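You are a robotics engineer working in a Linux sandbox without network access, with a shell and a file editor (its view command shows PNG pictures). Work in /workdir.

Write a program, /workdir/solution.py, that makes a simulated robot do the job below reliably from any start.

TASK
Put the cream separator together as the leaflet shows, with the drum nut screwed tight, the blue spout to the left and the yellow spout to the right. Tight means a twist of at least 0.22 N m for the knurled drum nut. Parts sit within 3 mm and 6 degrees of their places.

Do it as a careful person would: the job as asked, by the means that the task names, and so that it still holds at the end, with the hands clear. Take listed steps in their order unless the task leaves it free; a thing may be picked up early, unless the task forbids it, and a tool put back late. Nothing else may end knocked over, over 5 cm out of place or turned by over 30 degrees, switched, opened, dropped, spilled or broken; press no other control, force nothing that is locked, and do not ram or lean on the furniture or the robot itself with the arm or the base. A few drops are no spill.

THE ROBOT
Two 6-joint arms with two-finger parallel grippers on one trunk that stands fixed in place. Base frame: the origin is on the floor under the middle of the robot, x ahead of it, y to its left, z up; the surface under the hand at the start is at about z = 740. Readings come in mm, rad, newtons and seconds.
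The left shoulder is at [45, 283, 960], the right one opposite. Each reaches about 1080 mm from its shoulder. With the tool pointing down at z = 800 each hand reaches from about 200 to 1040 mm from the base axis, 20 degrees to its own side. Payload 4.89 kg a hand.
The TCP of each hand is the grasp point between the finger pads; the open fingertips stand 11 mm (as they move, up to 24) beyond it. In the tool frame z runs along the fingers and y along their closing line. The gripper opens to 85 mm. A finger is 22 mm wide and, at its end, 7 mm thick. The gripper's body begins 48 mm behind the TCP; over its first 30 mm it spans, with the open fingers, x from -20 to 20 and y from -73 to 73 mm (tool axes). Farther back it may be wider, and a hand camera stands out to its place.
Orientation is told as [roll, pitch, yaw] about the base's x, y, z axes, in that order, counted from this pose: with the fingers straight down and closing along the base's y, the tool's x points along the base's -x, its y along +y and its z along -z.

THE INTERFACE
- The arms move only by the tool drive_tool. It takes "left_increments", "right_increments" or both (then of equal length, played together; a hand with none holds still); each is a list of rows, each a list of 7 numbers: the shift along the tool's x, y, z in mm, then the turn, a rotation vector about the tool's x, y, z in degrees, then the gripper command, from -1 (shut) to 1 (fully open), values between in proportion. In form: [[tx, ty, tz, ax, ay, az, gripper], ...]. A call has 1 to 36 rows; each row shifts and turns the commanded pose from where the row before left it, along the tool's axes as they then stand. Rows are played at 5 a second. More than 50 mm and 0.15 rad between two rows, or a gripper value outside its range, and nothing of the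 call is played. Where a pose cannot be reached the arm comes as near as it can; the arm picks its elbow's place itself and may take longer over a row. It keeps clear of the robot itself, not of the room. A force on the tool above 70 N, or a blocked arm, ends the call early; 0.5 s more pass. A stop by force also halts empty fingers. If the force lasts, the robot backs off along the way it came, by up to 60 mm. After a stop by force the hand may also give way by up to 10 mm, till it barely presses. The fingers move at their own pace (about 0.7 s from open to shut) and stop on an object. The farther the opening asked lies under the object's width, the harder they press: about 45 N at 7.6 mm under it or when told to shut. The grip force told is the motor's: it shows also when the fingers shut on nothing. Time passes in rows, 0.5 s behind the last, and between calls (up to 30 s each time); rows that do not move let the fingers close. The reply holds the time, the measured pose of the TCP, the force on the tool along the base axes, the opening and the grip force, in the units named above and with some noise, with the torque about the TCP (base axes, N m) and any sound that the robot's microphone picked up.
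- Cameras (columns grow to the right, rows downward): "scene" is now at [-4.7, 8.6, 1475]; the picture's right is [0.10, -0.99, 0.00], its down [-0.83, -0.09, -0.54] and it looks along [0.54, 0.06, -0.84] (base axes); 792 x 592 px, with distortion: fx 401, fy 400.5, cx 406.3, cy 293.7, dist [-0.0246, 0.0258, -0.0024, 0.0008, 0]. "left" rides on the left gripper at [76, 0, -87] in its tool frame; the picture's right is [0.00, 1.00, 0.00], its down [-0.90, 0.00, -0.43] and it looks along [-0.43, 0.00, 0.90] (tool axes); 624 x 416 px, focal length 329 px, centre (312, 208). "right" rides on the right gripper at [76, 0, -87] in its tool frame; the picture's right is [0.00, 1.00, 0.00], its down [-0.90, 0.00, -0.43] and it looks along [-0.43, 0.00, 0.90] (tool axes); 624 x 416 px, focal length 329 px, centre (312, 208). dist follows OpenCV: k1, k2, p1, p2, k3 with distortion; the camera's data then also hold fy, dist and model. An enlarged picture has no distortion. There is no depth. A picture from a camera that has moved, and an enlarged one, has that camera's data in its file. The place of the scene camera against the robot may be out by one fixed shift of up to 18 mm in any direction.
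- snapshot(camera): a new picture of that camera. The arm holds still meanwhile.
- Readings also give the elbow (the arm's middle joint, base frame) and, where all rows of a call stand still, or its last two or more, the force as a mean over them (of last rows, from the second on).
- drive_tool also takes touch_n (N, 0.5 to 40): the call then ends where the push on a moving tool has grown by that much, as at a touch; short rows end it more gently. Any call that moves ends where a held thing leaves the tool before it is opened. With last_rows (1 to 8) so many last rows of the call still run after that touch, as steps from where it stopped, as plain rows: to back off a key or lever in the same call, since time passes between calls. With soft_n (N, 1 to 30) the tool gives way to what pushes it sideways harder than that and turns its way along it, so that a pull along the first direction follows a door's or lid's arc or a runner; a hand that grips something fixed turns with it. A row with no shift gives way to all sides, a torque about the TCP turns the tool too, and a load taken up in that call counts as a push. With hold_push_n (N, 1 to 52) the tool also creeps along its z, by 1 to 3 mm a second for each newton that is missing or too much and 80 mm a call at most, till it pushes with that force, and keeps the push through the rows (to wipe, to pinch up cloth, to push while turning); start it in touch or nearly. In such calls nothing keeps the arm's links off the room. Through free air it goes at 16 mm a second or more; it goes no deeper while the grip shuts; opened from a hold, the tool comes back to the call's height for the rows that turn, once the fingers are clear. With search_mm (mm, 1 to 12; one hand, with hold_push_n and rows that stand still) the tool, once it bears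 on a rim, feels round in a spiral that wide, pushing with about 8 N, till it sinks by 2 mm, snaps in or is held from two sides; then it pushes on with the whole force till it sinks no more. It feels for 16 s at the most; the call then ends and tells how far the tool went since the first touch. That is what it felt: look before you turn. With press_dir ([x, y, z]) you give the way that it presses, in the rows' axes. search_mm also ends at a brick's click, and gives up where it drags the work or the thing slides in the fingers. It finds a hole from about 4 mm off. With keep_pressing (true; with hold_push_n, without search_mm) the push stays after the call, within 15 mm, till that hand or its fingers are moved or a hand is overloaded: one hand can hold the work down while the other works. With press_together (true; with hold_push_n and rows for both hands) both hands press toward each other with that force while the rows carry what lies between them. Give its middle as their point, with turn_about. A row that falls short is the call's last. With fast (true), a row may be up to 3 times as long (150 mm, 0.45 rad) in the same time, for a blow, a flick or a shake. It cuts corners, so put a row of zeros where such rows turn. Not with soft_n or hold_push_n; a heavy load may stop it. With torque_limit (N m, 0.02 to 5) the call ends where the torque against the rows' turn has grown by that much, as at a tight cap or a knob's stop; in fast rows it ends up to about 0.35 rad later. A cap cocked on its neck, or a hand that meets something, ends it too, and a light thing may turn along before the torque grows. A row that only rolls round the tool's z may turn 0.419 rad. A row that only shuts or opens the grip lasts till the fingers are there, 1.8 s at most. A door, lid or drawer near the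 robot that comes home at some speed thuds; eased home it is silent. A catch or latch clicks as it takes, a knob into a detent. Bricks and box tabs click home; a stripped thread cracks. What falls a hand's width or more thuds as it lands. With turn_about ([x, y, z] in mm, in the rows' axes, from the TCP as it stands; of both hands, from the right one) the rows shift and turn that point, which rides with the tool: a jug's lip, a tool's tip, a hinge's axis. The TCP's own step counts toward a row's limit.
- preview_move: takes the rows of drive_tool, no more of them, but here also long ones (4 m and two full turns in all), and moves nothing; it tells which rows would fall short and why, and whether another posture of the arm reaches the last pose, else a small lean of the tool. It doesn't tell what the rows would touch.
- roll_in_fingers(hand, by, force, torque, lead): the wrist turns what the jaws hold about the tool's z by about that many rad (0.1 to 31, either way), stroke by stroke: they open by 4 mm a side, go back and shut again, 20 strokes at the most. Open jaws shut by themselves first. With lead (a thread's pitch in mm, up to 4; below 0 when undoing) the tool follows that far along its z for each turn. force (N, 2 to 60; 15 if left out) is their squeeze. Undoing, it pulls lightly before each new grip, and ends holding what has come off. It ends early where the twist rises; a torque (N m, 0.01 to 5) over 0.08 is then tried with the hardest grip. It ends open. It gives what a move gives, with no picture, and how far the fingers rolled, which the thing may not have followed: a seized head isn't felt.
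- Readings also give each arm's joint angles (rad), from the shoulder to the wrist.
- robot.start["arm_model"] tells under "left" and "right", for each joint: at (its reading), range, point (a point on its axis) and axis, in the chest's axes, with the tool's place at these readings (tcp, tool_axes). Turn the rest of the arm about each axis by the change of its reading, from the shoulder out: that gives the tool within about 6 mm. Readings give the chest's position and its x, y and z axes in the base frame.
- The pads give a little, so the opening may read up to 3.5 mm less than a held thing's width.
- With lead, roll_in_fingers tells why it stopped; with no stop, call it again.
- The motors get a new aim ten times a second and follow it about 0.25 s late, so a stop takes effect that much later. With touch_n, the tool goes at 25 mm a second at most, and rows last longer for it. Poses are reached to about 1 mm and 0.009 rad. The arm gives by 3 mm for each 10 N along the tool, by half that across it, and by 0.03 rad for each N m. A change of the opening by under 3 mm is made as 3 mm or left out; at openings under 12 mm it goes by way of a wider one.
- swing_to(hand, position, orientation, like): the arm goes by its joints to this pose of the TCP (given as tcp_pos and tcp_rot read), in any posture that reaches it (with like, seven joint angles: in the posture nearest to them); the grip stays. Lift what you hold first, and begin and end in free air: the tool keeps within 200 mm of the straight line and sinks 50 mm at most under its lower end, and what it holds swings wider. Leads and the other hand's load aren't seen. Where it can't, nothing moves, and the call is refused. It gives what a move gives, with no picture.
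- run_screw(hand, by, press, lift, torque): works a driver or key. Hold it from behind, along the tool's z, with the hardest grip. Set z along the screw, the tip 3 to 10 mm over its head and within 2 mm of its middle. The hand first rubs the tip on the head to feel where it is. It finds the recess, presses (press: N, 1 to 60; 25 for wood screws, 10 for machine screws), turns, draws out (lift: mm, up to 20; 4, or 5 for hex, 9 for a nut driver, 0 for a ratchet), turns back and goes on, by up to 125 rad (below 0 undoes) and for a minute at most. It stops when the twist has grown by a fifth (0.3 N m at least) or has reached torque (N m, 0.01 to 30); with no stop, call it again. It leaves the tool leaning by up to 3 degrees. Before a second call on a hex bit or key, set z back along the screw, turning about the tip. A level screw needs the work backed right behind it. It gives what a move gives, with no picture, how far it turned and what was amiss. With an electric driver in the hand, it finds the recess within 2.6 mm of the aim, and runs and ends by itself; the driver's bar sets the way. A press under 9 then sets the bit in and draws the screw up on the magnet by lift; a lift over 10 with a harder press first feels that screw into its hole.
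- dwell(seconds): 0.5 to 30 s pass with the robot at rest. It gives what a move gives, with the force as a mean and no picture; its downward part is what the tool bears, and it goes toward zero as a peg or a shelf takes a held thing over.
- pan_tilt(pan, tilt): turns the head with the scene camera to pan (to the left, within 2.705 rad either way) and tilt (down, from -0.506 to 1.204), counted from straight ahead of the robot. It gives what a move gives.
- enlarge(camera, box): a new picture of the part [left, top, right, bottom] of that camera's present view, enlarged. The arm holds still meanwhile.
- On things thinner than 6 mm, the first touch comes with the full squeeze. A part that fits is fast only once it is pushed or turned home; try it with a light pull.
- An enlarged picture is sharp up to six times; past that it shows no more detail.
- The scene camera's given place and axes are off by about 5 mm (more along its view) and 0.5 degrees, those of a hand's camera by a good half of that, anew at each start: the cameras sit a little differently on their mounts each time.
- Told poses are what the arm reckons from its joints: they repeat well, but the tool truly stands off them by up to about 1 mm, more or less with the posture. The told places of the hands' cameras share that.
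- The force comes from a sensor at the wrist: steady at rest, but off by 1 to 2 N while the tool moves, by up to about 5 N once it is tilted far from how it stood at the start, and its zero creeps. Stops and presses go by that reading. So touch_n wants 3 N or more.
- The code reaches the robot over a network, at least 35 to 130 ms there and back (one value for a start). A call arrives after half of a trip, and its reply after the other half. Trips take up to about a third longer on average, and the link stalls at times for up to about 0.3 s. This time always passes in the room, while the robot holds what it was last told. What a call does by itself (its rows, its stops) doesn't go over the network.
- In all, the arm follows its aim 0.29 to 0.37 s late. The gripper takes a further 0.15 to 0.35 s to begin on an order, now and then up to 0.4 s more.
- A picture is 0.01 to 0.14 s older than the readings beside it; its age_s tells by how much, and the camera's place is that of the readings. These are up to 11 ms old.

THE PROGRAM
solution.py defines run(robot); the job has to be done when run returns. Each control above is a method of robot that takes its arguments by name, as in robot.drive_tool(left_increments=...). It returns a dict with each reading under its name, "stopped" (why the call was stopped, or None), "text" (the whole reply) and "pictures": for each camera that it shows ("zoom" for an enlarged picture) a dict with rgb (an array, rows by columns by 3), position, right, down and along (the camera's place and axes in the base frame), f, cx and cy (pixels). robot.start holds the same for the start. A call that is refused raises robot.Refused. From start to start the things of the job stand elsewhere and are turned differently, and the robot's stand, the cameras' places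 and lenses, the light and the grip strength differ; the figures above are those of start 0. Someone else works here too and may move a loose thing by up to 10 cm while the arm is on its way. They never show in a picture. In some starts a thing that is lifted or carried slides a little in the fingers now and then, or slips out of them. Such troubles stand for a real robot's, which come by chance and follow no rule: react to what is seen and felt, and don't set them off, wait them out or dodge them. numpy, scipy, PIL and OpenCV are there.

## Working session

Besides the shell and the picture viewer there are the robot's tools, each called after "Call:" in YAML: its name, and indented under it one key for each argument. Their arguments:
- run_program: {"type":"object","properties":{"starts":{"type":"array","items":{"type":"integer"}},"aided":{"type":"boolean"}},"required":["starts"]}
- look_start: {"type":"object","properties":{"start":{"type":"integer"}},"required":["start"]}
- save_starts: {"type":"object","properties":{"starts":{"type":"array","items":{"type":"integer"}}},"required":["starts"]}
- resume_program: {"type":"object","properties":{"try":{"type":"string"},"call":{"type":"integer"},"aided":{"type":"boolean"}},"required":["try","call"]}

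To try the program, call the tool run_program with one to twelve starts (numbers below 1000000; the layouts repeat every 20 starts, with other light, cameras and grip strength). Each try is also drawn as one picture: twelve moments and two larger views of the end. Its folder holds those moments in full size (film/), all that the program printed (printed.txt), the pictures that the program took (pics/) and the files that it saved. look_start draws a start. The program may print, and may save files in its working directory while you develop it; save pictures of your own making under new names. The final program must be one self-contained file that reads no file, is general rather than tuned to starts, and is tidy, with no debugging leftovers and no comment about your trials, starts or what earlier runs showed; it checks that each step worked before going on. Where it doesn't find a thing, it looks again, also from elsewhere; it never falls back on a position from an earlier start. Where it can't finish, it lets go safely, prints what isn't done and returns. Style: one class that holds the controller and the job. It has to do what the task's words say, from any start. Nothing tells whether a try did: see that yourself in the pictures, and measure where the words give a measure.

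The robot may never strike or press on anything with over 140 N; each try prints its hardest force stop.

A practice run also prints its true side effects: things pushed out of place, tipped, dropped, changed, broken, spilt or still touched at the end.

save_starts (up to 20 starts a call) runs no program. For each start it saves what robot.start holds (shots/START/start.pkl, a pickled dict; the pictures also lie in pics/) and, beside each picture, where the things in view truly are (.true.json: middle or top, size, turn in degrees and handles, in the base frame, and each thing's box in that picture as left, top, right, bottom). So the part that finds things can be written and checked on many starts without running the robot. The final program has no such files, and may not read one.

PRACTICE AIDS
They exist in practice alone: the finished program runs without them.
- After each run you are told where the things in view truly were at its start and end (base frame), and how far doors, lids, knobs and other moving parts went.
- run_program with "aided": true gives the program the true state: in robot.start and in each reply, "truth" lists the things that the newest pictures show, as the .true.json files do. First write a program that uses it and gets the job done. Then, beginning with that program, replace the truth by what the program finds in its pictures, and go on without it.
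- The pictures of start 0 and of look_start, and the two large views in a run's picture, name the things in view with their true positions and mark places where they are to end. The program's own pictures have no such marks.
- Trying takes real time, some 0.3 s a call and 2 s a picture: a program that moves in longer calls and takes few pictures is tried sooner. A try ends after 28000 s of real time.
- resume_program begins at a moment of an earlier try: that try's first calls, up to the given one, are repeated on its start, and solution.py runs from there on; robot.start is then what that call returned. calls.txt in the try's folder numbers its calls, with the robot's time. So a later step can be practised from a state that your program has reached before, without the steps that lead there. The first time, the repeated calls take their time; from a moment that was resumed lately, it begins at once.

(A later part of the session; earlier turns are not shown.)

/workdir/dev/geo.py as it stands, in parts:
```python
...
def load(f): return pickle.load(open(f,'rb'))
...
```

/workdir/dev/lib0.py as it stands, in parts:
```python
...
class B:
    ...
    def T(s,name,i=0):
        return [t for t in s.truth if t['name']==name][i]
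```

```bash
cd /workdir; cat > dev/t10.py <<'E'
import pickle,numpy as np,glob
from scipy.spatial.transform import Rotation as R
np.set_printoptions(suppress=True,precision=2,linewidth=200)
for s in (102,108):
  for f in sorted(glob.glob(f'/workdir/runs/012_start{s}/*.pkl')):
    p=pickle.load(open(f,'rb'))
    if p['tcp'] is None: continue
    t,rot=p['tcp']; d=np.array(p['position'])-t; A=np.array([p[k] for k in('right','down','along')]).T
    C=np.array([[0, 1, 0], [-0.9026, 0, -0.4305], [-0.4305, 0, 0.9026]]).T
    print(f[-18:],t.round(),R.from_matrix(rot@np.diag([-1,1,-1.])).as_euler('xyz',degrees=True).round(),'tool',d@rot-[76,0,-86.5],'base',d-rot@[76,0,-86.5],R.from_matrix(A@C.T@rot.T).as_rotvec()*1e3)
E
python3 dev/t10.py
```

```text
t102/cal_left0.pkl [587.  89. 993.] [-0. 25. -0.] tool [ 0.21 -0.13  0.46] base [-0.38 -0.13 -0.33] [ 1.43  1.33 -3.14]
t102/cal_left1.pkl [523.  91. 932.] [  0. -15.  -0.] tool [ 0.83 -0.25  0.35] base [-0.72 -0.25 -0.55] [ 0.4   0.22 -2.18]
t102/cal_left2.pkl [553. 107. 936.] [ -0.  -5. -80.] tool [ 0.47 -0.36  0.29] base [-0.43  0.37 -0.34] [ 2.33  0.06 -1.35]
t102/cal_left3.pkl [562.  61. 954.] [  0.  25. -80.] tool [ 0.1  -0.61  0.38] base [-0.64  0.14 -0.3 ] [ 2.02  0.24 -1.46]
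t102/cal_left4.pkl [562. 120. 953.] [ 0. 25. 80.] tool [0.3  0.18 0.62] base [-0.28 -0.49 -0.43] [ 1.33  1.36 -3.04]
t102/cal_left5.pkl [554.  71. 936.] [ 0. -5. 80.] tool [0.42 0.63 0.37] base [-0.69 -0.27 -0.4 ] [ 0.91  0.65 -2.41]
t102/cal_left6.pkl [547.  90. 938.] [-0. -0.  0.] tool [ 0.84 -0.03  0.57] base [-0.84 -0.03 -0.57] [ 0.91  0.54 -1.25]
102/cal_right0.pkl [586.  92. 994.] [ 0. 25.  0.] tool [-0.03  1.02  0.33] base [-0.11  1.02 -0.31] [ 2.32  0.14 -2.31]
102/cal_right1.pkl [524.  90. 932.] [  0. -15.  -0.] tool [ 0.25  0.72 -0.02] base [-0.25  0.72 -0.05] [ 1.55  1.11 -0.64]
102/cal_right2.pkl [554. 108. 936.] [  0.  -5. -80.] tool [1.47 0.44 0.37] base [ 0.18  1.49 -0.5 ] [ 0.78  0.65 -2.31]
102/cal_right3.pkl [562.  60. 953.] [ -0.  25. -80.] tool [1.12 0.47 0.78] base [ 0.23  1.41 -0.23] [ 0.29  1.12 -1.32]
102/cal_right4.pkl [562. 120. 953.] [-0. 25. 80.] tool [-0.9   0.15  0.1 ] base [-0.02  0.79 -0.47] [ 2.44  1.02 -1.58]
102/cal_right5.pkl [554.  72. 937.] [-0. -5. 80.] tool [-1.    0.08  0.34] base [ 0.1   1.02 -0.25] [-0.08  1.93 -0.89]
102/cal_right6.pkl [547.  90. 937.] [-0.  0.  0.] tool [0.33 1.21 0.18] base [-0.33  1.21 -0.18] [ 1.22  1.44 -1.42]
12_start102/m0.pkl [558.  90. 828.] [  -0.    0. -133.] tool [ 1.23 -0.83  0.1 ] base [ 0.22  1.46 -0.1 ] [ 0.89 -0.7  -2.66]
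12_start102/m1.pkl [559.  89. 828.] [  0.   0. -93.] tool [1.68 0.25 0.36] base [ 0.34  1.67 -0.35] [ 0.41  1.68 -2.67]
2_start102/m17.pkl [559.  91. 833.] [  0.  -0. -19.] tool [0.54 1.05 0.12] base [-0.18  1.17 -0.12] [ 0.68  1.75 -2.13]
12_start102/m9.pkl [562.  87. 830.] [  0.  -0. -55.] tool [1.47 0.64 0.31] base [-0.32  1.57 -0.32] [ 0.72  0.91 -2.19]
start102/m_end.pkl [557.  87. 949.] [  0.  -0. -33.] tool [0.71 0.95 0.15] base [-0.07  1.18 -0.15] [ 1.82  1.18 -2.65]
rt102/sv_left0.pkl [ 430.  480. 1070.] [-0. 20.  0.] tool [ 0.63 -0.04  0.4 ] base [-0.72 -0.05 -0.16] [ 1.9   1.88 -2.78]
rt102/sv_left1.pkl [ 690.  479. 1068.] [-0. 20. -0.] tool [ 0.51 -0.49  0.37] base [-0.61 -0.49 -0.16] [ 0.89  1.13 -1.53]
rt102/sv_left2.pkl [ 690.  220. 1070.] [ 0. 20.  0.] tool [ 0.35 -0.34  0.65] base [-0.55 -0.34 -0.49] [ 0.58  1.09 -0.79]
rt102/sv_left3.pkl [ 430.  220. 1070.] [ 0. 20.  0.] tool [ 0.23 -0.31  0.66] base [-0.44 -0.31 -0.55] [ 1.95  1.23 -1.24]
t102/sv_right0.pkl [ 430. -320. 1070.] [ 0. 20.  0.] tool [-0.04  1.16  0.28] base [-0.06  1.16 -0.27] [ 0.95  2.01 -1.34]
t102/sv_right1.pkl [ 690. -320. 1070.] [ 0. 20.  0.] tool [0.37 0.87 0.09] base [-0.38  0.87  0.04] [ 1.22  0.71 -1.22]
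t102/sv_right2.pkl [ 689.  -60. 1069.] [-0. 20. -0.] tool [0.06 1.29 0.31] base [-0.16  1.28 -0.27] [ 0.21  0.59 -2.13]
t102/sv_right3.pkl [ 431.  -61. 1070.] [-0. 20. -0.] tool [-0.4   0.9   0.37] base [ 0.25  0.9  -0.49] [ 1.4   1.63 -0.92]
t108/cal_left0.pkl [538. -10. 992.] [ 0. 25.  0.] tool [ 0.18 -0.16  0.93] base [-0.56 -0.15 -0.77] [-1.91  0.95 -0.5 ]
t108/cal_left1.pkl [474.  -9. 932.] [  0. -15.   0.] tool [ 0.74 -0.13  0.49] base [-0.59 -0.13 -0.66] [-0.78  1.   -0.9 ]
t108/cal_left2.pkl [507.   9. 937.] [  0.  -5. -80.] tool [ 0.63 -0.48  0.95] base [-0.56  0.45 -1.  ] [-0.28  1.2   0.07]
t108/cal_left3.pkl [514. -39. 953.] [  0.  25. -80.] tool [ 0.11 -0.67  0.68] base [-0.73  0.27 -0.57] [-0.04  0.   -0.24]
t108/cal_left4.pkl [514.  21. 953.] [ 0. 25. 80.] tool [-0.07  0.07  1.18] base [-0.15 -0.43 -1.1 ] [ 0.49  0.68 -1.18]
t108/cal_left5.pkl [506. -28. 937.] [-0. -5. 80.] tool [0.43 0.62 1.1 ] base [-0.66 -0.22 -1.13] [-0.65 -0.01 -0.62]
t108/cal_left6.pkl [499.  -8. 937.] [-0.  0.  0.] tool [ 0.87 -0.16  0.75] base [-0.87 -0.16 -0.75] [-0.08  1.09 -1.01]
108/cal_right0.pkl [539.  -9. 993.] [ 0. 25.  0.] tool [-0.45  1.03  0.09] base [ 0.37  1.03 -0.27] [ 0.24  1.17 -1.26]
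108/cal_right1.pkl [476.  -9. 932.] [ -0. -15.   0.] tool [0.06 1.33 0.55] base [ 0.08  1.33 -0.55] [ 0.23 -0.02 -0.4 ]
108/cal_right2.pkl [506.   9. 936.] [  0.  -5. -80.] tool [1.35 0.83 0.24] base [ 0.59  1.44 -0.37] [0.75 1.54 0.24]
108/cal_right3.pkl [515. -38. 953.] [  0.  25. -80.] tool [1.12 0.75 0.64] base [ 0.52  1.39 -0.09] [-1.14  1.41 -0.39]
108/cal_right4.pkl [514.  20. 953.] [ 0. 25. 80.] tool [-1.11 -0.23 -0.22] base [ 0.42  1.04 -0.27] [-0.7  -0.07 -1.03]
108/cal_right5.pkl [506. -27. 936.] [ 0. -5. 80.] tool [-0.85 -0.3   0.64] base [ 0.45  0.84 -0.57] [-0.2   1.69  0.01]
108/cal_right6.pkl [499.  -9. 937.] [ 0. -0.  0.] tool [-0.09  1.18  0.32] base [ 0.09  1.18 -0.32] [0.53 0.55 0.39]
12_start108/m0.pkl [509.  -9. 828.] [-0.  0. 38.] tool [-0.73  0.71  0.62] base [ 0.14  1.   -0.63] [ 0.4   0.82 -1.25]
12_start108/m1.pkl [509.  -7. 829.] [ 0. -0. -0.] tool [-0.03  1.08  0.62] base [ 0.03  1.08 -0.62] [ 0.27  0.8  -0.4 ]
2_start108/m17.pkl [510.  -8. 830.] [  2.   1. -80.] tool [1.32 1.01 0.56] base [ 0.77  1.48 -0.52] [ 0.81  0.45 -0.48]
2_start108/m25.pkl [514.  -9. 833.] [   2.   -1. -120.] tool [ 1.55 -0.11  0.5 ] base [ 0.68  1.39 -0.52] [0.2  0.47 0.72]
2_start108/m33.pkl [510. -10. 828.] [  -0.    0. -146.] tool [ 1.31 -0.83  0.23] base [ 0.62  1.42 -0.23] [-0.87  0.58 -0.69]
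12_start108/m9.pkl [508.  -6. 829.] [  1.  -0. -40.] tool [0.74 1.16 0.45] base [ 0.18  1.37 -0.44] [-0.58  0.34 -0.03]
start108/m_end.pkl [508. -10. 949.] [  -0.    0. -131.] tool [ 1.58 -0.54  0.41] base [ 0.63  1.55 -0.4 ] [-0.5  1.5  0. ]
rt108/sv_left0.pkl [ 430.  480. 1070.] [ 0. 20. -0.] tool [ 0.42 -0.09  0.73] base [-0.64 -0.08 -0.55] [ 0.18  1.09 -0.7 ]
rt108/sv_left1.pkl [ 690.  480. 1069.] [ 0. 20.  0.] tool [ 0.52 -0.35  0.87] base [-0.79 -0.35 -0.64] [-1.12 -0.91  0.26]
rt108/sv_left2.pkl [ 690.  221. 1072.] [-0. 20.  0.] tool [ 0.22 -0.16  0.78] base [-0.47 -0.16 -0.66] [ 0.01  0.61 -0.45]
rt108/sv_left3.pkl [ 430.  222. 1069.] [-0. 20. -0.] tool [ 0.52 -0.34  1.  ] base [-0.83 -0.34 -0.76] [-0.58  0.66 -1.21]
t108/sv_right0.pkl [ 430. -321. 1070.] [-0. 20.  0.] tool [-0.26  1.37  0.06] base [ 0.22  1.37 -0.16] [-0.04  1.   -0.19]
t108/sv_right1.pkl [ 690. -320. 1069.] [ 0. 20.  0.] tool [-0.21  1.31  0.13] base [ 0.15  1.31 -0.19] [-1.55  0.48 -0.68]
t108/sv_right2.pkl [ 691.  -60. 1070.] [-0. 20. -0.] tool [-0.29  1.44  0.17] base [ 0.22  1.44 -0.26] [-0.41  0.91 -0.41]
t108/sv_right3.pkl [ 430.  -60. 1069.] [-0. 20.  0.] tool [-0.57  1.33  0.6 ] base [ 0.32  1.33 -0.76] [-0.14  0.31  0.57]
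```

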